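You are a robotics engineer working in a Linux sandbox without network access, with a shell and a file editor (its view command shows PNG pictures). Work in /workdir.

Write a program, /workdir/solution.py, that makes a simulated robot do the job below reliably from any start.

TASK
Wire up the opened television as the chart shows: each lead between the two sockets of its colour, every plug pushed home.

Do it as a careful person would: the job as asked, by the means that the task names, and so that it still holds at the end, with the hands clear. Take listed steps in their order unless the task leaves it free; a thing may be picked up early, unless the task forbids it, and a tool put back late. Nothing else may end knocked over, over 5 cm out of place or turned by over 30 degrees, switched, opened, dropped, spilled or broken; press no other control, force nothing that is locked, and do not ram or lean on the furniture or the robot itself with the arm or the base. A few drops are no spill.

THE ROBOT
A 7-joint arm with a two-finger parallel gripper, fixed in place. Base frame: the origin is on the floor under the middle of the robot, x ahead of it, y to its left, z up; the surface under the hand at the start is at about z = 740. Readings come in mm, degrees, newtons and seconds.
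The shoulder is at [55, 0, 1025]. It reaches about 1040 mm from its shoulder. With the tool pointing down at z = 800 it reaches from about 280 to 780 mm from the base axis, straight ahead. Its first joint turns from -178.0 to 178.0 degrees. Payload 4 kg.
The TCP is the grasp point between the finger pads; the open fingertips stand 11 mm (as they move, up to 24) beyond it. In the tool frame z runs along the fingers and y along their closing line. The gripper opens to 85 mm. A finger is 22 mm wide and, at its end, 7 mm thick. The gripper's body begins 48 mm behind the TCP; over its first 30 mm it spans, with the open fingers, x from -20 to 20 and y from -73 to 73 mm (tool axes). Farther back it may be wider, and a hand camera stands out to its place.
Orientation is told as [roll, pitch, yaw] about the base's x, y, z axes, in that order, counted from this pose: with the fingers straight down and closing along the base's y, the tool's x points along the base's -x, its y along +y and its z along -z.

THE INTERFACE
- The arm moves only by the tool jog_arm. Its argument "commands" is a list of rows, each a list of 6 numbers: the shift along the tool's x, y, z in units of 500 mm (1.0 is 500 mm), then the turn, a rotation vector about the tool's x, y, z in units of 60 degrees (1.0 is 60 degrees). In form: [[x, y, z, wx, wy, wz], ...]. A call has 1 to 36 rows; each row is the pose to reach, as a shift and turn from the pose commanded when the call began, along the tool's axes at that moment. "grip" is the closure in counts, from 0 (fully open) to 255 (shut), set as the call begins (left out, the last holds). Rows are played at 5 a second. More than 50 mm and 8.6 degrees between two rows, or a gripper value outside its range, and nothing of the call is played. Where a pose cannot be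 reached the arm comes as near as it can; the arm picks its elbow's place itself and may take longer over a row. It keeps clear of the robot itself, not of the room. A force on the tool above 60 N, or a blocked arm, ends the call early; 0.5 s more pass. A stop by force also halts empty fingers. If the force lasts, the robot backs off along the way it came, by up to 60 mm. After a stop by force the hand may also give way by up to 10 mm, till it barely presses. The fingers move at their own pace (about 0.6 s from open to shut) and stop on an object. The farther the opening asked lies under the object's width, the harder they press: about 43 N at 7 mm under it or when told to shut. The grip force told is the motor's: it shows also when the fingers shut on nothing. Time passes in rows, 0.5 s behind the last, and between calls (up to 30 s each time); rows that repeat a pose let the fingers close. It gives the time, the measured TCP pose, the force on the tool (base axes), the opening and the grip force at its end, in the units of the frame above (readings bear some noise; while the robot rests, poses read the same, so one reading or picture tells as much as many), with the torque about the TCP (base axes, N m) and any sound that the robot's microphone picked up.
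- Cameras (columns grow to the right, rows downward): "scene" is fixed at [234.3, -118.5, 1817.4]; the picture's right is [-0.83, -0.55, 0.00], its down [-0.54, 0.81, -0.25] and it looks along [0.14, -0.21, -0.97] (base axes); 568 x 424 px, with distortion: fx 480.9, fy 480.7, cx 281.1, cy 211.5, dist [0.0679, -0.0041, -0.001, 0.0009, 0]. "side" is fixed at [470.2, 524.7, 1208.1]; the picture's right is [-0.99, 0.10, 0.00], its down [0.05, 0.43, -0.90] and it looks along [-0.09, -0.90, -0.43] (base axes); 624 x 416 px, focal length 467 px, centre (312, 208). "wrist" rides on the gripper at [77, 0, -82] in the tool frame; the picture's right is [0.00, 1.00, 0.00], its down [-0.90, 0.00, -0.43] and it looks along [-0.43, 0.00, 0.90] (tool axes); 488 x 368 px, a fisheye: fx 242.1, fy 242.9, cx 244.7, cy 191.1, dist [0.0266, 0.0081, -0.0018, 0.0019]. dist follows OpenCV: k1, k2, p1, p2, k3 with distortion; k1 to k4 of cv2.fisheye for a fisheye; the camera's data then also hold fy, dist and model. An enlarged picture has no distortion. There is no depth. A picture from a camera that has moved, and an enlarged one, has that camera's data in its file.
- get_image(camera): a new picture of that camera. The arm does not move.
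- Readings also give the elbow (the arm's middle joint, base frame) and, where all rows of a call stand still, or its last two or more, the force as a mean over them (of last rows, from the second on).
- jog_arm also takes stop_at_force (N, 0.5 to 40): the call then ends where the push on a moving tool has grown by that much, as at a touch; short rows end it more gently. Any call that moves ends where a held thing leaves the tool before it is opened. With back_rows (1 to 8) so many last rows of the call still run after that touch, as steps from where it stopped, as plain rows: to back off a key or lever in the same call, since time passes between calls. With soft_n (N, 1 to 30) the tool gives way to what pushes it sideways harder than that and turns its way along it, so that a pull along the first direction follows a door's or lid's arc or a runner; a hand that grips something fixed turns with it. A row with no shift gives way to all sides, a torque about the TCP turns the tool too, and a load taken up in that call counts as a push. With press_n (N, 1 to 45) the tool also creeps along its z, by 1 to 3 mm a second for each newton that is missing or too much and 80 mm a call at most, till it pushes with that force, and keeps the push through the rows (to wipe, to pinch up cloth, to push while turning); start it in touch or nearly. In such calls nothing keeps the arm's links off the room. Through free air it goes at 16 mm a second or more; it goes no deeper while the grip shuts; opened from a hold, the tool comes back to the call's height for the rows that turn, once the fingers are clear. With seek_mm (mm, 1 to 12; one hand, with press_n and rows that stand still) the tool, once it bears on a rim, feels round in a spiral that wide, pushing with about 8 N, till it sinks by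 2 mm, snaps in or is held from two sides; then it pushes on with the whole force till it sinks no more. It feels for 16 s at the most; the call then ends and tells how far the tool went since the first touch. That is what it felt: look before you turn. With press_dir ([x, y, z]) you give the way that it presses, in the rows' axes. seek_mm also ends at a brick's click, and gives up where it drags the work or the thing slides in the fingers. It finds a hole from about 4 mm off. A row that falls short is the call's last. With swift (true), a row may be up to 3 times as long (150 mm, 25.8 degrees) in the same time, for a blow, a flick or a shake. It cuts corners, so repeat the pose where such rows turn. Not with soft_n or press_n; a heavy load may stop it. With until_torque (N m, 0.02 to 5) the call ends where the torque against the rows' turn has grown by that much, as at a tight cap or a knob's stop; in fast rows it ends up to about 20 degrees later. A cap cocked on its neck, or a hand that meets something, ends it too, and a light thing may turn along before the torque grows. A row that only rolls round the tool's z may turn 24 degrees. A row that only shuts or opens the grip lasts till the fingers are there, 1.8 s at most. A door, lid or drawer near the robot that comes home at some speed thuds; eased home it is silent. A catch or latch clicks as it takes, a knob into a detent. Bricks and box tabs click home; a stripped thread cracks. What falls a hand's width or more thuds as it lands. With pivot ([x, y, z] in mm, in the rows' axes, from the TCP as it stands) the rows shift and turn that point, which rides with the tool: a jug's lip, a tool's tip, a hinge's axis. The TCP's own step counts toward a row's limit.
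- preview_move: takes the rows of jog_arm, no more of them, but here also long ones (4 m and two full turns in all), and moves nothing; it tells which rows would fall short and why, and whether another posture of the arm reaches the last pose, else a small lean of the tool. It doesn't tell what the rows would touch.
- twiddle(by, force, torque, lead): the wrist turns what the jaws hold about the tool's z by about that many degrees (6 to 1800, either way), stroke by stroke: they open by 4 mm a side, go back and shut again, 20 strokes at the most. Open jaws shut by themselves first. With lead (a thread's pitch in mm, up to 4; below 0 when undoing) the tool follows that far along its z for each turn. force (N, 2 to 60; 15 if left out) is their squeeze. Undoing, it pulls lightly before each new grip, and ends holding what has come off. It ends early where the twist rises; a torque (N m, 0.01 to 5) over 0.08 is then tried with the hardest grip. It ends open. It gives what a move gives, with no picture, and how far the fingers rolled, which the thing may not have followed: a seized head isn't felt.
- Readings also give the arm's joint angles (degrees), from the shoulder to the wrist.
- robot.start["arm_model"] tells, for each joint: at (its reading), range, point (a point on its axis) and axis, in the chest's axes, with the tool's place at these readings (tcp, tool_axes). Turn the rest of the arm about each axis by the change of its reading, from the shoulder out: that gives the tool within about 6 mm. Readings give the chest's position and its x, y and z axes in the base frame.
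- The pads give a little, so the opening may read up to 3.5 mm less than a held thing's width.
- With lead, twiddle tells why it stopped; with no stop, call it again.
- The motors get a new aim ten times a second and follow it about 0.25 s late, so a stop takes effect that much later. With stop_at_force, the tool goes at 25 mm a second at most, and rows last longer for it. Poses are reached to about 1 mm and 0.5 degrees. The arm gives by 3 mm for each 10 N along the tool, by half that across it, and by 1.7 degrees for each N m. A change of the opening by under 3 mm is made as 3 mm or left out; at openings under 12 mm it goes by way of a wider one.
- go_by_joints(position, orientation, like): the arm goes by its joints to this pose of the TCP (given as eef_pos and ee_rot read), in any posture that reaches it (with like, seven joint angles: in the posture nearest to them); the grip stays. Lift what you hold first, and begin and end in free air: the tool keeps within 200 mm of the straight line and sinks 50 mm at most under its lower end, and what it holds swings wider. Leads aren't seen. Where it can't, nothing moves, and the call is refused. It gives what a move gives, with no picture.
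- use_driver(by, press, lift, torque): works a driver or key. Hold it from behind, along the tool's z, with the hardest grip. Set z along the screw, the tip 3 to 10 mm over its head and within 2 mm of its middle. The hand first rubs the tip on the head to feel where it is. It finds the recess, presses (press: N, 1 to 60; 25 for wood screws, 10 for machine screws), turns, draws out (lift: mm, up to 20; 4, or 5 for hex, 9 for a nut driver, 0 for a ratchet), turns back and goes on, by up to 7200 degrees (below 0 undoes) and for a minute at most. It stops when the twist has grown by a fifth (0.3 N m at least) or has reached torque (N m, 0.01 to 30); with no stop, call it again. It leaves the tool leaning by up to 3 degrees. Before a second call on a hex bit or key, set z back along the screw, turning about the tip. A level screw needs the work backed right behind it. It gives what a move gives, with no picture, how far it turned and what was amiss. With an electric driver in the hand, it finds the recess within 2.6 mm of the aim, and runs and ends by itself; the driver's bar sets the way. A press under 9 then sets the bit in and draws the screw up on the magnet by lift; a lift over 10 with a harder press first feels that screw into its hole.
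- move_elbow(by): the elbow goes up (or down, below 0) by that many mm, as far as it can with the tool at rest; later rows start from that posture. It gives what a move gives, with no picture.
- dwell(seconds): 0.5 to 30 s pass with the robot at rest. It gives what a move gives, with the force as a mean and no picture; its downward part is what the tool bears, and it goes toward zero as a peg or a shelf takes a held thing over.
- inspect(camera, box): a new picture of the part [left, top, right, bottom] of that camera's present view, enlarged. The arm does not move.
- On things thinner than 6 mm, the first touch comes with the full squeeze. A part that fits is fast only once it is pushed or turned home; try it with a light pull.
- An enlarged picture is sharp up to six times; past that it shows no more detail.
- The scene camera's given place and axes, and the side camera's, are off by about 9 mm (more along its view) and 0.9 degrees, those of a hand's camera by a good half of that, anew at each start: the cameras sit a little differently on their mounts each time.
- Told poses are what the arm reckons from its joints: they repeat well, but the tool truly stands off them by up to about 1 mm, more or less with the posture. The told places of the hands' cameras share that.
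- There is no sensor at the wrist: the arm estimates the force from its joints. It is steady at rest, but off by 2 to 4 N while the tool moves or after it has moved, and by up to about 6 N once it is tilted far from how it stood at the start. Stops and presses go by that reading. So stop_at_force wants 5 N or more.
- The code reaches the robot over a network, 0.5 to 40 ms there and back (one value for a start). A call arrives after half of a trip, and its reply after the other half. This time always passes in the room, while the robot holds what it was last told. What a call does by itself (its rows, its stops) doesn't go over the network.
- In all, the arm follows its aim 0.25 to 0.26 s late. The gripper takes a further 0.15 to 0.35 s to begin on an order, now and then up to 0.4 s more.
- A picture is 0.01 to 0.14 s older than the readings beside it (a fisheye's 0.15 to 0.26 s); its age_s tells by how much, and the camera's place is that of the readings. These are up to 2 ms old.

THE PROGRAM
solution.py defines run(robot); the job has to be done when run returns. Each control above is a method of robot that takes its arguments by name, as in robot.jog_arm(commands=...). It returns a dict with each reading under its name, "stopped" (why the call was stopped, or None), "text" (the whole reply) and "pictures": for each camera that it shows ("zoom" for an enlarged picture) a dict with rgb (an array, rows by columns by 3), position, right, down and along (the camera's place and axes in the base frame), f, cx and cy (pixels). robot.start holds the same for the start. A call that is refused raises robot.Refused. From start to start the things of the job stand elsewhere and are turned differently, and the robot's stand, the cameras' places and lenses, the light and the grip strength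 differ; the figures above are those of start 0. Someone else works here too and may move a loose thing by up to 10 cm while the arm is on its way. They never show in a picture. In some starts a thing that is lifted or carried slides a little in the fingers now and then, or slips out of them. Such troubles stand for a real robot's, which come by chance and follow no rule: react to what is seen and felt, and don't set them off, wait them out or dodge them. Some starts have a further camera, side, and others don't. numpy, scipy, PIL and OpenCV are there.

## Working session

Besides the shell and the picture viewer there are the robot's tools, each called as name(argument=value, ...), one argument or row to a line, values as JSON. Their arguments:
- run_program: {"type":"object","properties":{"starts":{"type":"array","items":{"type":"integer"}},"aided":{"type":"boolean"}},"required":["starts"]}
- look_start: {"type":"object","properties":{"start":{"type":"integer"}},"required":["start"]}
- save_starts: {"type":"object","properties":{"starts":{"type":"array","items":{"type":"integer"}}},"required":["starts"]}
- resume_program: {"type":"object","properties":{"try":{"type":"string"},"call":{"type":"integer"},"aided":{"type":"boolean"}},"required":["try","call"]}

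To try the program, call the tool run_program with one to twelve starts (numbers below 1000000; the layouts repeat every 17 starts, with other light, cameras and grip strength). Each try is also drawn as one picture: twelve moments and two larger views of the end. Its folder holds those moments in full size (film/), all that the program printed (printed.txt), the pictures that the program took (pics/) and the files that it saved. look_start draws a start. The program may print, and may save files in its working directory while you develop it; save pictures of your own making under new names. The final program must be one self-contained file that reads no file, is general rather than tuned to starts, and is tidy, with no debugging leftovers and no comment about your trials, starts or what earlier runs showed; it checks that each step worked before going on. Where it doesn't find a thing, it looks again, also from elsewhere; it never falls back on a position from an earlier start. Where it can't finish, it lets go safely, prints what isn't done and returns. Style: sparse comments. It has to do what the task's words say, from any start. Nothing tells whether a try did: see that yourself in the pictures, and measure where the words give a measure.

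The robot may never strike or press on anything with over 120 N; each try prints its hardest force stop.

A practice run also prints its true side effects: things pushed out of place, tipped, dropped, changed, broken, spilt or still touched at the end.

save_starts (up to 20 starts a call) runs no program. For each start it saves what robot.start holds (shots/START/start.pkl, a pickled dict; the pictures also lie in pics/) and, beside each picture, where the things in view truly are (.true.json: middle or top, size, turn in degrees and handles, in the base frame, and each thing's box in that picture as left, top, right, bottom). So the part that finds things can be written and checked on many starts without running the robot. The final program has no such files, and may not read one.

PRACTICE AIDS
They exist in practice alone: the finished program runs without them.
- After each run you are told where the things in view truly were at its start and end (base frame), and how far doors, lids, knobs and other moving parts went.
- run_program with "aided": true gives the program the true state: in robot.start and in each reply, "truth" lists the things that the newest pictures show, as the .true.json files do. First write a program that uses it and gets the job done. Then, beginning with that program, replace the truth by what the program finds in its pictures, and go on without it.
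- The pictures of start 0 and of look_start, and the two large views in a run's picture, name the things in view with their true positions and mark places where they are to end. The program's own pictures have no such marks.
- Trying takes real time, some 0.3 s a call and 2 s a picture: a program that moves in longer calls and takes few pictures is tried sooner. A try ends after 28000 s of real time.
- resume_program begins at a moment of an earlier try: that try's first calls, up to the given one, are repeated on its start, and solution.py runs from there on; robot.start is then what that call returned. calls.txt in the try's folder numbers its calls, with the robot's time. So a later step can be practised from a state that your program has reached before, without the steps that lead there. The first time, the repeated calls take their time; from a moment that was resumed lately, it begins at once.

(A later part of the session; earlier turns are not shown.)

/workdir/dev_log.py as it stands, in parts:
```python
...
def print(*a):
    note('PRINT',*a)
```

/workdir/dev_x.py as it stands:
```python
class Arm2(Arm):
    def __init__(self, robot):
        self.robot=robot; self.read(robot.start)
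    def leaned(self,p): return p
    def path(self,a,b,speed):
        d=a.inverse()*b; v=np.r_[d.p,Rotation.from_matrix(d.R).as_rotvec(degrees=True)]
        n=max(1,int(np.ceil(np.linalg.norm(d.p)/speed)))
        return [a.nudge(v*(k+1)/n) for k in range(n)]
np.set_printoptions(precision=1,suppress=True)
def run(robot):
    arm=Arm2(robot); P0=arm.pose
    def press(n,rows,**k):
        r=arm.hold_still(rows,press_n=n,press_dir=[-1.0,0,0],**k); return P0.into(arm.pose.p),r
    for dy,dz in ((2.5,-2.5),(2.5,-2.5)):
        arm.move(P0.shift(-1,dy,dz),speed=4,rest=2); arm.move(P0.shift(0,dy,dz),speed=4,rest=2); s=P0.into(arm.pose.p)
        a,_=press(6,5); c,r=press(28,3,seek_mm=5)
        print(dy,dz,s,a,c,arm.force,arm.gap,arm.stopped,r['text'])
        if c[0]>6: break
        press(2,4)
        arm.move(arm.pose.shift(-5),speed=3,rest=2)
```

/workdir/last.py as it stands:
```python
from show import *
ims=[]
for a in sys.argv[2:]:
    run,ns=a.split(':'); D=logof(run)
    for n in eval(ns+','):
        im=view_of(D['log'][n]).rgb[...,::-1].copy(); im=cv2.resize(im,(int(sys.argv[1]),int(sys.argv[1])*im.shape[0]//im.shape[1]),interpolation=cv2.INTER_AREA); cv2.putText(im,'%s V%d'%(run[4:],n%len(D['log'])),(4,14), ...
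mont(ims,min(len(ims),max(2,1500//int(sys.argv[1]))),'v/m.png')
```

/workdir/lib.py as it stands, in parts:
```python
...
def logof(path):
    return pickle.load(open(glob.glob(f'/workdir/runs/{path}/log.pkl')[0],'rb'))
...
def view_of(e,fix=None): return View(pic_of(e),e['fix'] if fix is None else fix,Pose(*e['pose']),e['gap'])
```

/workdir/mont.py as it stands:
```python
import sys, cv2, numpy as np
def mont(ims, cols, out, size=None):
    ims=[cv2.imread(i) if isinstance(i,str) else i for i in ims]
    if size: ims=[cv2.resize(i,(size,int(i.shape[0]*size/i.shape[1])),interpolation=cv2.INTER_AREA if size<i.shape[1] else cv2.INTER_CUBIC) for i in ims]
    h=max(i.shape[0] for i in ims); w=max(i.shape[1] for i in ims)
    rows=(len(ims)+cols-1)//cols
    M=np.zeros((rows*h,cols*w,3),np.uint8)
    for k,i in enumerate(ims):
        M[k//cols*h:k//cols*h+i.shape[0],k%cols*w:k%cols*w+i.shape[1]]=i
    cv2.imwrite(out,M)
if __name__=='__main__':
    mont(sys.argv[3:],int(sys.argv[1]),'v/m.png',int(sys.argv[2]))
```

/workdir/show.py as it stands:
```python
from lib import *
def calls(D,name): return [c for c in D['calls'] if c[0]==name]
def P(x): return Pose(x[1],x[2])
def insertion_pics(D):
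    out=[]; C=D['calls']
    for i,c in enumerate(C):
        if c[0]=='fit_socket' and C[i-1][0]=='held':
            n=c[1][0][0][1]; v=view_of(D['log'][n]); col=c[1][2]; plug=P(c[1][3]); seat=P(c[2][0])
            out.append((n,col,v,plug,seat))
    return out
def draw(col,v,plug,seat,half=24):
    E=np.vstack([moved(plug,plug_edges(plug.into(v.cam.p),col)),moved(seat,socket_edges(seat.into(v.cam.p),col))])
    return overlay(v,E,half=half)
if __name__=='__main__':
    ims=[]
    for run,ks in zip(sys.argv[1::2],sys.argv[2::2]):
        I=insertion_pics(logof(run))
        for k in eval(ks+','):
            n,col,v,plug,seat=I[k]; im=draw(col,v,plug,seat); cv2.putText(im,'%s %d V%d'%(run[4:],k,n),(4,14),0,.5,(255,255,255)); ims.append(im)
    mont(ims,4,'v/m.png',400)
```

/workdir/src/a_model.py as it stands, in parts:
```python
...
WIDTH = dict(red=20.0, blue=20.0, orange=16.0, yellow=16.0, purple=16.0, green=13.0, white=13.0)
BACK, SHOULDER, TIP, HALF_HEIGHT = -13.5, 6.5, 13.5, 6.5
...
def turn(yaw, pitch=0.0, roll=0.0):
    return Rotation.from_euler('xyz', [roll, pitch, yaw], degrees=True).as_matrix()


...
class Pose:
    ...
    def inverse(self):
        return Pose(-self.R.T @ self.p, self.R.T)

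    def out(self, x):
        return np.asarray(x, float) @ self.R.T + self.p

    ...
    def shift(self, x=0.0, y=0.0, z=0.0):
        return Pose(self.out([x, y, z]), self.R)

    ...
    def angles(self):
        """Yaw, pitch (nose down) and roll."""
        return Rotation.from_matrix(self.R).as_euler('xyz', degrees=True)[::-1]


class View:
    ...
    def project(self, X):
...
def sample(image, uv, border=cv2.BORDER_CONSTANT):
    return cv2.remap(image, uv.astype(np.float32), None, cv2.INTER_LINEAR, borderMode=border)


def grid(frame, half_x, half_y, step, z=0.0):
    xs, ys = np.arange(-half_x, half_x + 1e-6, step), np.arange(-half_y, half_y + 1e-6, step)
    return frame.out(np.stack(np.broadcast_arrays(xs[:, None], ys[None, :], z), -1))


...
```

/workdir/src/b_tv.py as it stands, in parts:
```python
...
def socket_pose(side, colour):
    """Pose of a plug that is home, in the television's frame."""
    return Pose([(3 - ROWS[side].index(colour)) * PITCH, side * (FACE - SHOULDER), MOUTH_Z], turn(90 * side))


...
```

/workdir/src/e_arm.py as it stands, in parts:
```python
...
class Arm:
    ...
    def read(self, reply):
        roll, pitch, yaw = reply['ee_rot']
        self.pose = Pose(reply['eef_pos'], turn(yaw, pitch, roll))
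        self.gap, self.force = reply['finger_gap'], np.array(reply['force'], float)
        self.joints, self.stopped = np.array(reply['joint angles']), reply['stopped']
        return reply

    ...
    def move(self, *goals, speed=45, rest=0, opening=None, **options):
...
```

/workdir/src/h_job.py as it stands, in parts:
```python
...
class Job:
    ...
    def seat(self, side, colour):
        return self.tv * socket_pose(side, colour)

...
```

View /workdir/v/m.png

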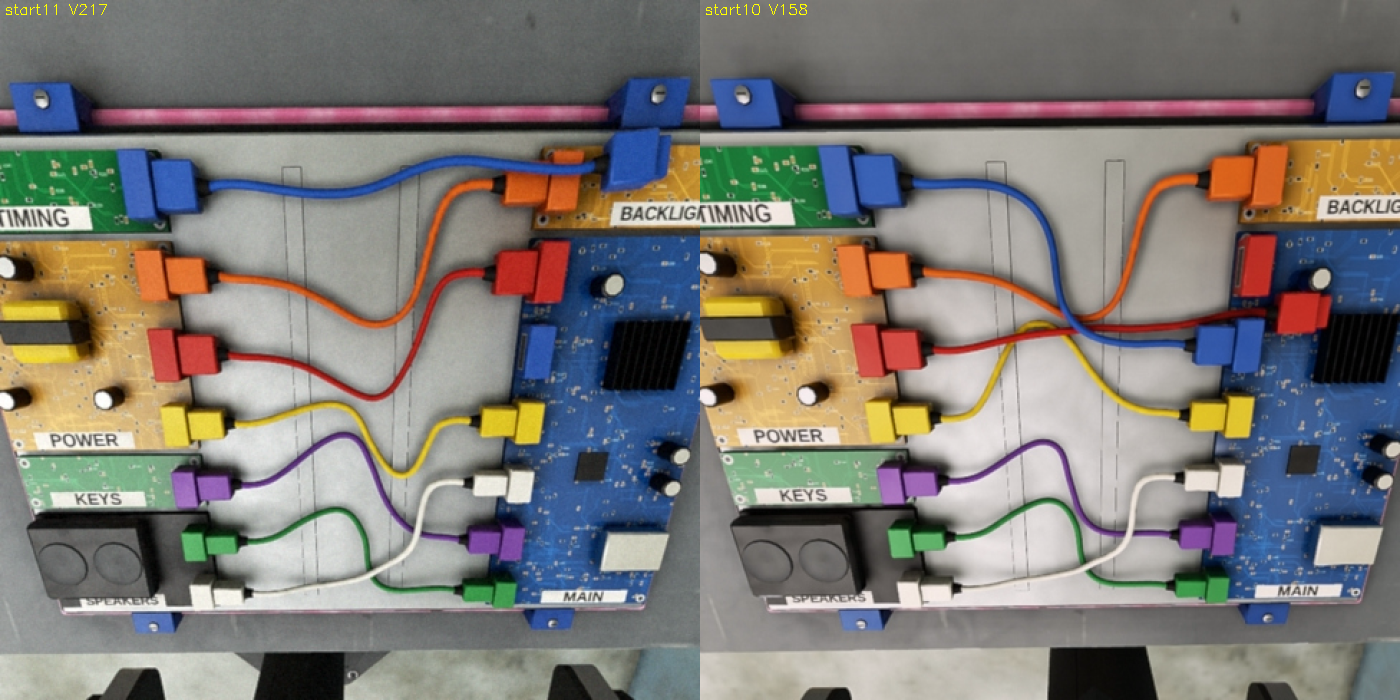

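```bash
cd /workdir && awk '$1>=445 && $1<=830' runs/019_start11/log.txt | grep -v "fit_\|PRINT\|put_down\|> begin\|> survey\|survey -> \[\]" | cut -c1-190 | grep -v "press\|held\|white\|yellow"; python3 - <<'EOF'
from show import *
D=logof('019_start11'); print([(i,e['tag']) for i,e in enumerate(D['log']) if i>108 and i<160 and e['tag']=='survey'])
EOF
```

```text
  454 #322 > measure  blue P(33.67 -788.30 746.51|168.0 0.0 0.0) 12
  460 #328    measure -> P(34.05 -785.79 750.38|165.3 -2.6 -3.1) 
  460 #328 > take  blue P(34.05 -785.79 750.38|165.3 -2.6 -3.1) G(12.6 P(41.98 -783.78 769.36|165.1 1.1 11.9) o32 False)
  465 #331    take -> P(7.00 -0.00 -18.84|0.0 -3.6 0.0) F[ 1.2 -0.4  0.5] gap 20.1 P(41.40 -783.90 769.00|165.1 1.2 11.7) j3 -4
  465 #331 > set_aside  blue P(34.05 -785.79 750.38|165.3 -2.6 -3.1) P(7.00 -0.00 -18.84|0.0 -3.6 0.0)
  480 #342    measure -> P(-19.12 -754.82 745.35|148.1 -0.4 -1.3) 
  485 #345    take -> P(7.71 -0.00 -22.22|0.0 -7.2 0.0) F[ 0.9 -0.7 -0.2] gap 13.2 P(-14.10 -756.30 768.30|149.1 6.7 5.6) j3 -7
  520 #367    measure -> P(178.20 -506.93 791.03|-136.3 6.8 -1.6) 
  520 #367    locate -> P(178.20 -506.93 791.03|-136.3 6.8 -1.6) 
  525 #370    take -> P(6.73 -0.00 -18.75|0.0 0.3 0.0) F[-0.1 -1.6  0.2] gap 13.2 P(182.10 -504.40 810.40|-136.4 6.5 -1.9) j3 -40
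  545 #385    survey -> [L(blue cov0.0 cl1.04 [[55.0, -670.0]])] 
  553 #390    survey -> [L(blue cov1.0 cl1.52 [[178.0, -591.0], [154.0, -493.0]])] 
  553 #390 > measure  blue P(178.48 -591.07 784.01|136.0 0.0 0.0) 20
  560 #396 MISHAP measure the blue plug is not where it was seen
  565 #400    survey -> [L(blue cov1.0 cl1.38 [[154.0, -493.0], [180.0, -591.0]])] 
  565 #400 > measure  blue P(153.71 -493.36 784.00|32.0 0.0 0.0) 20
  572 #406 MISHAP measure the blue plug is not where it was seen
  580 #410    survey -> [L(blue cov1.0 cl1.31 [[180.0, -591.0], [154.0, -493.0]])] 
  580 #410 > measure  blue P(179.60 -591.07 784.01|136.0 0.0 0.0) 20
  586 #416 MISHAP measure the blue plug is not where it was seen
  592 #420    survey -> [L(blue cov1.0 cl1.20 [[154.0, -493.0], [180.0, -591.0]])] 
  592 #420 > measure  blue P(153.71 -493.36 784.00|32.0 0.0 0.0) 20
  599 #426 MISHAP measure the blue plug is not where it was seen
  606 #430    survey -> [L(blue cov1.0 cl1.08 [[180.0, -591.0], [154.0, -493.0]])] 
  609 #432    survey -> [L(blue cov0.0 cl1.01 [[55.0, -670.0]])] 
  623 #440    survey -> [L(blue cov1.0 cl1.10 [[180.0, -591.0], [154.0, -493.0]])] 
  623 #440 > measure  blue P(179.54 -591.13 784.01|136.0 0.0 0.0) 20
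  629 #446 MISHAP measure the blue plug is not where it was seen
  635 #450    survey -> [L(blue cov0.0 cl1.03 [[552.0, -497.0]])] 
  638 #452    survey -> [L(blue cov0.0 cl1.04 [[55.0, -670.0]])] 
  652 #460    survey -> [L(blue cov0.0 cl1.00 [[355.0, -697.0]])] 
  652 #460 > measure  blue P(354.96 -697.04 784.03|48.0 0.0 0.0) 20
  658 #466    measure -> P(356.00 -706.27 760.70|56.5 -32.2 -20.7) 
  658 #466 > take  blue P(356.00 -706.27 760.70|56.5 -32.2 -20.7) G(135.3 P(337.81 -708.16 809.67|61.0 -5.2 -16.8) o25 False)
  662 #468 MISHAP take the fingers met something beside the blue plug
  668 #472    survey -> [L(blue cov0.0 cl1.02 [[551.0, -497.0]])] 
  671 #474    survey -> [L(blue cov0.0 cl1.04 [[55.0, -670.0]])] 
  685 #482    survey -> [L(blue cov0.0 cl1.02 [[553.0, -497.0]])] 
  685 #482 > measure  blue P(553.21 -497.22 784.03|40.0 0.0 0.0) 20
  692 #488    measure -> P(566.75 -493.40 761.10|46.3 -17.3 11.4) 
  692 #488 > take  blue P(566.75 -493.40 761.10|46.3 -17.3 11.4) G(129.4 P(555.72 -506.53 807.88|56.5 -13.1 -2.3) o32 False)
  696 #490 MISHAP take the fingers met something beside the blue plug
  702 #494    survey -> [L(blue cov0.0 cl1.02 [[355.0, -696.0]])] 
  705 #496    survey -> [L(blue cov0.0 cl1.02 [[55.0, -670.0]])] 
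  719 #504    survey -> [L(blue cov0.0 cl1.03 [[553.0, -497.0]])] 
  719 #504 > measure  blue P(553.21 -497.22 784.03|40.0 0.0 0.0) 20
  726 #510 MISHAP measure the blue plug is not where it was seen
  733 #514    survey -> [L(blue cov0.0 cl1.01 [[355.0, -696.0]])] 
  736 #516    survey -> [L(blue cov0.0 cl1.00 [[54.0, -668.0]])] 
  750 #524    survey -> [L(blue cov0.0 cl0.99 [[355.0, -697.0]])] 
  750 #524 > measure  blue P(355.02 -697.11 784.03|48.0 0.0 0.0) 20
  756 #530    measure -> P(355.61 -706.17 760.67|56.1 -31.5 -17.6) 
  756 #530 > take  blue P(355.61 -706.17 760.67|56.1 -31.5 -17.6) G(133.0 P(338.23 -708.73 809.58|60.8 -3.7 -15.7) o25 False)
  760 #532 MISHAP take the fingers met something beside the blue plug
  766 #536    survey -> [L(blue cov0.0 cl1.00 [[355.0, -697.0]])] 
  769 #538    survey -> [L(blue cov0.0 cl1.04 [[55.0, -670.0]])] 
  783 #546    survey -> [L(blue cov0.0 cl1.01 [[355.0, -697.0]])] 
  783 #546 > measure  blue P(355.02 -697.11 784.03|48.0 0.0 0.0) 20
  790 #552 MISHAP measure the blue plug is not where it was seen
  796 #556    survey -> [L(blue cov0.0 cl0.82 [[355.0, -697.0]])] 
  799 #558    survey -> [L(blue cov0.0 cl1.03 [[52.0, -668.0]])] 
  813 #566    survey -> [L(blue cov0.0 cl0.84 [[553.0, -497.0]])] 
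  816 #568    survey -> [L(blue cov0.0 cl1.03 [[55.0, -670.0]])] 
  816 #568 > measure  blue P(54.98 -669.53 746.50|-152.0 0.0 0.0) 12
  822 #574    measure -> P(53.22 -669.71 745.58|-152.1 7.4 -2.3) 
  822 #574 > take  blue P(53.22 -669.71 745.58|-152.1 7.4 -2.3) G(3.3 P(57.86 -668.18 766.85|-152.1 7.4 -2.3) o32 True)
  827 #577    take -> P(7.23 -0.00 -20.52|0.0 0.2 0.2) F[-0.2 -1.  -0.3] gap 20.5 P(57.90 -668.70 766.80|-151.9 7.2 -2.5) j3 -8
  827 #578 > lift  blue P(7.18 -0.03 -20.56|-0.4 0.6 0.7) [ 246.96 -567.22  773.9 ]
[(116, 'survey'), (117, 'survey'), (118, 'survey'), (122, 'survey'), (126, 'survey'), (130, 'survey'), (134, 'survey'), (135, 'survey'), (136, 'survey'), (137, 'survey'), (138, 'survey'), (139, 'survey'), (143, 'survey'), (144, 'survey'), (145, 'survey'), (146, 'survey'), (147, 'survey'), (148, 'survey'), (152, 'survey'), (153, 'survey'), (154, 'survey'), (155, 'survey'), (156, 'survey'), (157, 'survey')]
```

```bash
cd /workdir && python3 - <<'EOF'
from show import *
D=logof('019_start11'); print([(i,e['tag'][:3]) for i,e in enumerate(D['log']) if i>92 and i<117])
EOF
python3 last.py 500 019_start11:98,102,116
```

```text
[(93, 'ins'), (94, 'ins'), (95, 'ins'), (96, 'sec'), (97, 'sur'), (98, 'mea'), (99, 'mea'), (100, 'mea'), (101, 'sur'), (102, 'mea'), (103, 'mea'), (104, 'mea'), (105, 'tak'), (106, 'ins'), (107, 'ins'), (108, 'sec'), (109, 'mea'), (110, 'mea'), (111, 'mea'), (112, 'tak'), (113, 'ins'), (114, 'ins'), (115, 'sec'), (116, 'sur')]
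```

View /workdir/v/m.png

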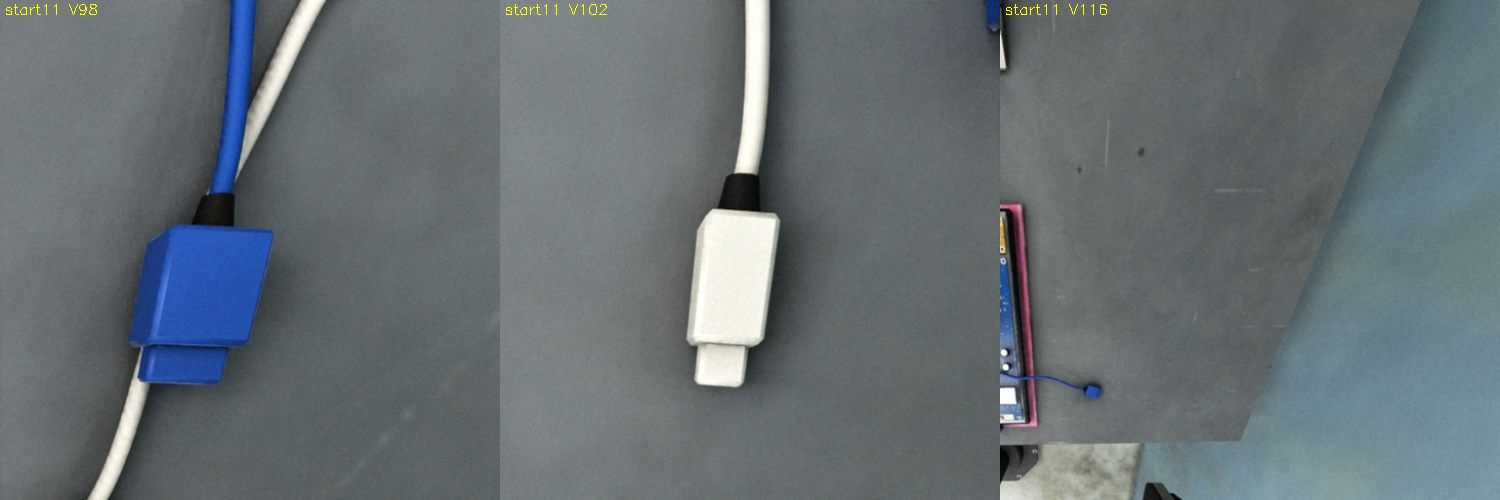

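```bash
cd /workdir && cat > t16.py <<'EOF'
from show import *
for s in (0,1,2,3,4,5,7,8,9,10,11,13):
    D=logof(f'014_start{s}'); tv=Pose(*D['tv']); out='%2d'%s
    if s==11: tv=tv.shift(-4)
    for n in (1,3,-1):
        v=view_of(D['log'][n],D['log'][9]['fix']); hsv=cv2.cvtColor(cv2.GaussianBlur(v.rgb.astype(np.float32),(0,0),.7)/255,cv2.COLOR_RGB2HSV)
        a=sample(hsv,v.project(grid((tv*socket_pose(-1,'blue')).shift(13.5),4,9,1,9.1))).reshape(-1,3)
        b=sample(hsv,v.project(grid(tv.shift(-55,-135),45,18,2,0))).reshape(-1,3)
        out+=' | sock %.0f±%.1f %.2f %.2f board %.0f..%.0f %.2f %.2f'%(np.median(a[:,0]),a[:,0].std(),*np.median(a[:,1:],0),*np.percentile(b[:,0],[50,90]),*np.median(b[:,1:],0))
    print(out)
EOF
python3 t16.py
```

```text
 0 | sock 220±0.3 0.72 0.59 board 213..214 0.62 0.51 | sock 221±0.3 0.62 0.66 board 213..215 0.66 0.56 | sock 219±0.2 0.72 0.62 board 213..214 0.61 0.55
 1 | sock 221±0.3 0.68 0.73 board 216..218 0.57 0.65 | sock 222±0.5 0.62 0.73 board 216..218 0.62 0.63 | sock 221±0.3 0.69 0.66 board 216..217 0.56 0.61
 2 | sock 221±0.3 0.72 0.60 board 215..216 0.65 0.52 | sock 222±0.3 0.68 0.55 board 217..219 0.53 0.50 | sock 221±0.3 0.74 0.61 board 216..217 0.63 0.53
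 3 | sock 221±0.4 0.73 0.72 board 216..218 0.66 0.63 | sock 222±0.4 0.65 0.72 board 216..218 0.67 0.60 | sock 221±0.3 0.73 0.73 board 217..271 0.61 0.55
 4 | sock 221±0.4 0.72 0.69 board 217..218 0.64 0.60 | sock 222±0.5 0.65 0.69 board 217..219 0.59 0.60 | sock 221±0.3 0.73 0.66 board 217..218 0.64 0.59
 5 | sock 221±0.4 0.72 0.69 board 216..217 0.61 0.62 | sock 222±0.5 0.65 0.68 board 216..217 0.64 0.58 | sock 221±0.4 0.73 0.67 board 216..217 0.59 0.60
 7 | sock 223±0.4 0.75 0.67 board 218..220 0.67 0.59 | sock 223±0.4 0.70 0.69 board 220..221 0.57 0.63 | sock 223±0.4 0.76 0.66 board 218..220 0.66 0.59
 8 | sock 221±0.2 0.72 0.64 board 215..216 0.63 0.54 | sock 222±0.4 0.64 0.64 board 215..217 0.66 0.51 | sock 221±0.3 0.72 0.64 board 215..216 0.61 0.56
 9 | sock 222±0.6 0.68 0.55 board 216..218 0.61 0.47 | sock 224±0.7 0.61 0.61 board 217..222 0.59 0.50 | sock 222±0.5 0.70 0.56 board 216..219 0.58 0.49
10 | sock 221±0.4 0.69 0.70 board 217..219 0.57 0.61 | sock 222±0.4 0.62 0.75 board 215..217 0.72 0.62 | sock 221±0.3 0.71 0.59 board 217..218 0.58 0.53
11 | sock 221±0.6 0.72 0.69 board 216..218 0.63 0.59 | sock 222±0.4 0.65 0.77 board 217..218 0.57 0.67 | sock 222±61.8 0.72 0.58 board 217..273 0.61 0.45
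13 | sock 222±0.4 0.70 0.59 board 216..217 0.57 0.52 | sock 223±0.6 0.64 0.57 board 216..219 0.58 0.50 | sock 222±0.5 0.70 0.56 board 216..217 0.57 0.50
```

```bash
cd /workdir && cat > att.py <<'EOF'
from lib import *
import re
def PP(s):
    a,b=s.split('|'); return Pose([float(x) for x in a.split()],turn(*[float(x) for x in b.split()]))
rows=[]
for pat in sys.argv[1:]:
  for d in sorted(glob.glob(f'runs/{pat}*')):
    T=open(d+'/log.txt').read().splitlines(); ins=False
    for l in T:
        m=re.search(r'> insert +(\w+) .* (-?1)$',l)
        if m: col,side,ins,k=m[1],int(m[2]),True,0
        if '> secure' in l: ins=False
        if not ins: continue
        m=re.search(r' held .*-> P\((.*?)\)',l)
        if m: hold=PP(m[1])
        m=re.search(r'fit_socket -> \[P\((.*?)\)',l)
        if m: seat=PP(m[1])
        m=re.search(r'press +(\d+) \d+ -> (\S+) F(\[.*?\]) gap (\S+) P\((.*?)\)',l)
        if m:
            n=int(m[1]); pl=seat.inverse()*PP(m[5])*hold; tip=pl.out([TIP,0,0])-[SHOULDER,0,0]
            if n==6: r=dict(run=d[5:],col=col,side=side,k=k,tip=tip,ang=pl.angles(),gap=float(m[4])-WIDTH[col],t0=float(m[2]),hold=hold.p); k+=1; rows.append(r)
            if n==26: r['t26']=float(m[2])-r['t0']
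            if n==2: r['end']=tip; r['t']=float(m[2])-r['t0']
ok=[r for r in rows if r.get('t26',0)>5 and 'end' in r]
print(len(ok),'of',len(rows)); 
for key in ('tip','ang','end'): A=np.array([r[key] for r in ok]); print(key,A.mean(0),A.std(0),A.min(0),A.max(0))
for W in (13,16,20): print(W,'gap',np.percentile([r['gap'] for r in ok if WIDTH[r['col']]==W],[10,50,90,100]),'t',np.percentile([r['t'] for r in ok if WIDTH[r['col']]==W],[0,50,100]))
for r in rows:
    if r.get('t26',0)<=5: print(r['run'],r['col'],r['side'],r['k'],'tip',r['tip'],'ang',r['ang'],'gap %.1f t26 %.1f'%(r['gap'],r.get('t26',0)),'end',r.get('end'),'hz %.1f'%r['hold'][2])
EOF
python3 att.py 019
```

```text
50 of 60
tip [ 0.84 -0.06  0.35] [0.94 0.45 0.66] [-3.23 -1.01 -0.55] [3.53 1.04 3.94]
ang [-0.07  0.34  0.04] [0.27 0.21 0.2 ] [-0.7 -0.  -0.4] [0.5 0.8 0.5]
end [6.91 0.03 0.28] [0.87 0.34 0.68] [ 2.96 -0.88 -0.69] [9.49 0.79 4.  ]
13 gap [-0.2 -0.1  0.2  0.2] t [5.11 5.9  6.79]
16 gap [-0.2  0.   0.1  0.1] t [5.4  6.01 6.93]
20 gap [-0.1  0.   0.1  0.4] t [5.6  6.08 6.65]
019_start10 orange -1 0 tip [ 0.16 -0.13  0.07] ang [ 0.4 -0.1  0. ] gap 0.1 t26 3.7 end [ 7.59 -0.02 -0.2 ] hz -20.6
019_start11 red -1 0 tip [ 1.9  -0.04  0.06] ang [-0.   0.2 -0.2] gap 0.1 t26 1.3 end [ 6.62  0.29 -0.13] hz -23.1
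019_start11 red -1 1 tip [-0.77  1.24  1.09] ang [ 0.29  0.7  -0.11] gap 0.1 t26 2.3 end [ 0.85 -0.04  0.99] hz -20.8
019_start11 red 1 0 tip [1.47 0.64 0.32] ang [-0.3  0.2 -0.1] gap 0.1 t26 1.8 end [4.08 0.28 0.46] hz -22.4
019_start11 yellow -1 0 tip [ 1.06  0.76 -0.29] ang [-0.2  0.1  0.1] gap -0.2 t26 1.2 end [ 1.87  0.37 -0.25] hz -18.5
019_start11 yellow -1 1 tip [-0.25  0.67  0.8 ] ang [-0.11  0.5  -0.4 ] gap -0.2 t26 1.2 end [6.61 0.42 0.5 ] hz -17.4
019_start11 blue 1 0 tip [ 1.23  0.14 -0.23] ang [ 0.01  0.4  -0.1 ] gap 0.5 t26 1.7 end [ 4.45  0.21 -0.1 ] hz -20.3
019_start5 purple 1 0 tip [-0.12 -0.6   0.37] ang [-0.09  0.4  -0.1 ] gap 0.0 t26 3.3 end [6.45 0.25 0.57] hz -18.9
019_start5 blue 1 0 tip [ 0.86 -0.42  1.22] ang [-0.2  0.4 -0.1] gap 0.4 t26 1.0 end [ 1.49 -0.21  1.19] hz -18.4
019_start5 white 1 0 tip [ 1.16 -0.65  0.92] ang [-0.2  0.1 -0.1] gap -0.2 t26 4.9 end [ 6.08 -0.68  0.86] hz -19.2
```

```bash
cd /workdir && grep -A26 "> insert  red .* -1" runs/019_start11/log.txt | grep -v fit_held | cut -c1-170; python3 - <<'EOF'
s=open('dev_x.py').read()
s=s[:s.index("    for dy,dz in")]+'''    tip=Pose([7.2+13.5,0,-23.1])
    for pitch,dz in ((0,0),(-2,0),(2,0),(-4,0),(0,1),(0,-1),(0,0),(-2,1),(-2,-1),(4,0),(-1,0)):
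        G=P0*tip*Pose([0,0,dz],turn(0,pitch))*tip.inverse()
        arm.move(G.shift(-3),speed=4,rest=2); arm.move(G,speed=4,rest=2); out=''
        for n,rows in ((6,5),(14,4),(20,5),(26,6),(2,4)):
            press(n,rows); q=P0.inverse()*arm.pose*tip; out+=' | %.1f %.1f p%.1f'%(q.p[0]-tip.p[0],q.p[2]-tip.p[2],q.angles()[1])
        f=[]
        for k in range(8):
            arm.move(arm.pose.shift(-2),speed=1,rest=1); f.append(int(arm.force@P0.R[:,0]))
            if (P0.inverse()*arm.pose*tip).p[0]-tip.p[0]<-1: break
        print(pitch,dz,out,arm.gap,f)
'''
open('dev_x.py','w').write(s)
EOF
cat src/a_model.py src/c_fit.py src/e_arm.py dev_x.py > solution.py
```

```text
  133 #86 > insert  red P(6.91 -0.08 -23.09|0.1 0.9 -0.0) -1
  135 #88    held  red P(6.91 -0.08 -23.09|0.1 0.9 -0.0) V29 -> P(6.92 0.07 -23.08|0.0 0.7 -0.0) 
  135 #88    fit_socket -> [P(344.38 -611.86 783.37|-135.0 0.0 0.0), 0.82] 
  138 #90    press 6 5 -> 176.37 F[3.3 4.  0. ] gap 20.1 P(353.00 -603.20 806.50|-135.0 -0.5 -0.2) j3 -10
  140 #91    press 26 6 -> 177.71 F[12.1 23.7  5.2] gap 20.1 P(352.20 -604.30 806.80|-134.5 1.2 -0.4) j3 -11
  141 #92    press 2 4 -> 180.96 F[ 2.9 -0.6 -0.1] gap 20.1 P(349.90 -606.60 806.20|-135.0 -0.8 0.1) j3 -10
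  141 #93    held  red P(6.92 0.07 -23.08|0.0 0.7 -0.0) -> P(6.89 -0.03 -23.11|0.1 -2.6 -0.0) 
  144 #96    held  red P(4.99 -0.03 -20.73|0.1 -2.6 -0.0) V31 -> P(4.93 -0.01 -20.78|0.1 3.7 -0.0) 
  144 #96    fit_socket -> [P(344.91 -611.90 783.05|-135.0 0.0 0.0), 0.78] 
  147 #98    press 6 5 -> 174.46 F[3.6 4.2 2.4] gap 20.1 P(355.50 -603.00 804.80|-134.8 -3.0 -0.1) j3 -9
  149 #99    press 26 6 -> 176.72 F[12.  23.8  6. ] gap 20.1 P(353.10 -603.80 805.50|-134.1 -1.6 -0.6) j3 -9
  150 #100    press 33 6 -> 177.15 F[15.4 31.3  7.6] gap 20.1 P(352.70 -604.00 805.70|-133.8 -0.9 -0.9) j3 -10
  152 #101    press 2 4 -> 176.09 F[1.7 6.8 3.5] gap 20.1 P(353.50 -603.30 804.70|-134.8 -3.0 -0.3) j3 -9
  152 #102    held  red P(4.93 -0.01 -20.78|0.1 3.7 -0.0) -> P(4.92 -0.09 -20.78|0.1 3.7 -0.1) 
  154 #105    held  red P(4.92 -0.09 -20.78|0.1 3.7 -0.1) V33 -> P(4.83 -0.14 -20.86|0.1 0.6 -0.1) 
  154 #105    fit_socket -> [P(344.29 -611.73 783.42|-135.0 0.0 0.0), 0.85] 
  157 #107    press 6 5 -> 176.23 F[ 4.   3.6 -0.2] gap 20.1 P(353.40 -603.40 805.80|-134.8 -0.2 0.0) j3 -10
  159 #108    press 26 6 -> 183.01 F[12.3 20.3  3.4] gap 20.1 P(348.70 -608.30 806.10|-134.7 1.0 -0.5) j3 -11
  160 #109    press 2 4 -> 182.59 F[ 2.8  2.7 -0.8] gap 20.1 P(348.90 -607.90 805.80|-134.9 -0.2 0.0) j3 -10
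  160 #110    held  red P(4.83 -0.14 -20.86|0.1 0.6 -0.1) -> P(4.87 -0.02 -20.83|0.1 -0.5 -0.1) 
  164 #112 > secure  -1 red
```

resume_program(
  try="019_start11",
  call=89,
)

```text
start 11: the program ran to its end; ended at 357 s after 165 calls; force stops 0; side effects: hn red a is still touched; picture: runs/020_start11/film.png
truly, at the start (base frame, mm): red lead middle [600.0, -375.0, 745.0]; red plug middle [543.0, -281.0, 747.0], turned 31.0 degrees; red plug middle [657.0, -470.0, 746.0], turned -148.0 degrees; green lead middle [522.0, -313.0, 745.0]; green plug middle [452.0, -228.0, 746.0], turned 42.0 degrees; green plug middle [586.0, -402.0, 755.0], turned -147.0 degrees; orange lead middle [579.0, -333.0, 744.0]; orange plug middle [481.0, -282.0, 747.0], turned 63.0 degrees; orange plug middle [677.0, -385.0, 746.0], turned -118.0 degrees; purple lead middle [691.0, -161.0, 743.0]; purple plug middle [590.0, -116.0, 746.0], turned 66.0 degrees; purple plug middle [791.0, -206.0, 746.0], turned -114.0 degrees; yellow lead middle [153.0, -691.0, 743.0]; yellow plug middle [68.0, -619.0, 746.0], turned 50.0 degrees; yellow plug middle [237.0, -762.0, 746.0], turned -130.0 degrees; blue lead middle [142.0, -814.0, 744.0]
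truly, at the end (base frame, mm): red lead middle [432.0, -525.0, 787.0]; red plug middle [354.0, -602.0, 784.0], turned 135.0 degrees; red plug middle [511.0, -449.0, 790.0], turned -46.0 degrees; green lead middle [522.0, -313.0, 745.0]; green plug middle [452.0, -228.0, 746.0], turned 42.0 degrees; green plug middle [586.0, -402.0, 755.0], turned -147.0 degrees; orange lead middle [580.0, -333.0, 744.0]; orange plug middle [482.0, -282.0, 747.0], turned 64.0 degrees; orange plug middle [677.0, -385.0, 746.0], turned -118.0 degrees; purple lead middle [324.0, -467.0, 778.0]; purple plug middle [390.0, -406.0, 784.0], turned -44.0 degrees; purple plug middle [238.0, -504.0, 785.0], turned 135.0 degrees; yellow lead middle [153.0, -691.0, 743.0]; yellow plug middle [68.0, -619.0, 746.0], turned 50.0 degrees; yellow plug middle [237.0, -762.0, 746.0], turned -130.0 degrees; blue lead middle [142.0, -814.0, 744.0]
0 0  | 0.1 -0.0 p0.0 | 0.7 -0.4 p0.6 | 0.7 -0.5 p1.3 | 0.9 -0.5 p1.7 | 5.9 -0.5 p-0.2 20.1 [0, 1, 3, 5, 6, 8, 9, 0]
-2 0  | 0.3 -0.2 p-1.9 | 1.2 -0.2 p-1.3 | 5.9 -0.4 p-0.7 | 6.0 -0.4 p-0.4 | 6.0 -0.3 p-1.8 20.1 [-2, 0, 2, 5, 6, 8, 9, 0]
2 0  | 0.4 -0.5 p2.7 | 2.1 -0.4 p3.2 | 5.6 -0.9 p3.5 | 5.6 -0.9 p4.0 | 5.7 -0.9 p2.6 20.1 [-1, 0, 2, 5, 6, 8, 10, 0]
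-4 0  | 0.5 -0.2 p-3.7 | 2.6 -0.3 p-3.1 | 6.0 -0.2 p-2.4 | 6.0 -0.2 p-1.7 | 5.9 -0.1 p-3.4 20.1 [-2, -1, 1, 4, 6, 8, 9, 10]
0 1  | 0.3 -0.4 p0.4 | 2.3 -0.3 p0.9 | 6.1 -0.6 p1.2 | 6.0 -0.7 p1.7 | 6.2 -0.6 p0.3 20.1 [-2, 0, 2, 5, 6, 8, 9, 9]
0 -1  | 0.4 -0.5 p0.3 | 2.3 -0.7 p0.9 | 6.2 -0.7 p1.2 | 6.2 -0.8 p1.7 | 6.5 -0.6 p0.3 20.1 [-2, 0, 2, 5, 6, 7, 10, 10]
0 0  | 0.5 -0.4 p0.6 | 2.8 -0.7 p1.1 | 6.4 -0.8 p1.4 | 6.4 -0.8 p1.9 | 6.4 -0.6 p0.5 20.1 [-2, 0, 2, 5, 6, 8, 9, 9]
-2 1  | 0.6 -0.8 p-1.3 | 2.7 -0.7 p-1.0 | 6.6 -0.7 p-0.3 | 6.6 -0.8 p0.2 | 6.6 -0.6 p-1.4 20.1 [-2, 0, 3, 4, 7, 8, 9, 0]
-2 -1  | 0.4 -0.3 p-1.8 | 2.3 -0.6 p-1.2 | 6.3 -0.7 p-0.6 | 6.3 -0.8 p0.1 | 6.3 -0.6 p-1.7 20.1 [-1, 1, 3, 6, 7, 8, 3, 0]
4 0  | 0.6 -0.7 p4.1 | 1.0 -0.7 p4.6 | 1.0 -0.8 p5.2 | 5.7 -0.9 p5.2 | 5.8 -0.8 p3.9 20.1 [-2, 1, 3, 5, 6, 8, 10, 11]
-1 0  | 0.8 -0.2 p-0.7 | 1.3 -0.5 p-0.1 | 6.5 -0.4 p0.2 | 6.5 -0.5 p0.7 | 6.6 -0.3 p-0.8 20.1 [-2, 0, 3, 5, 7, 8, 9, 0]
```

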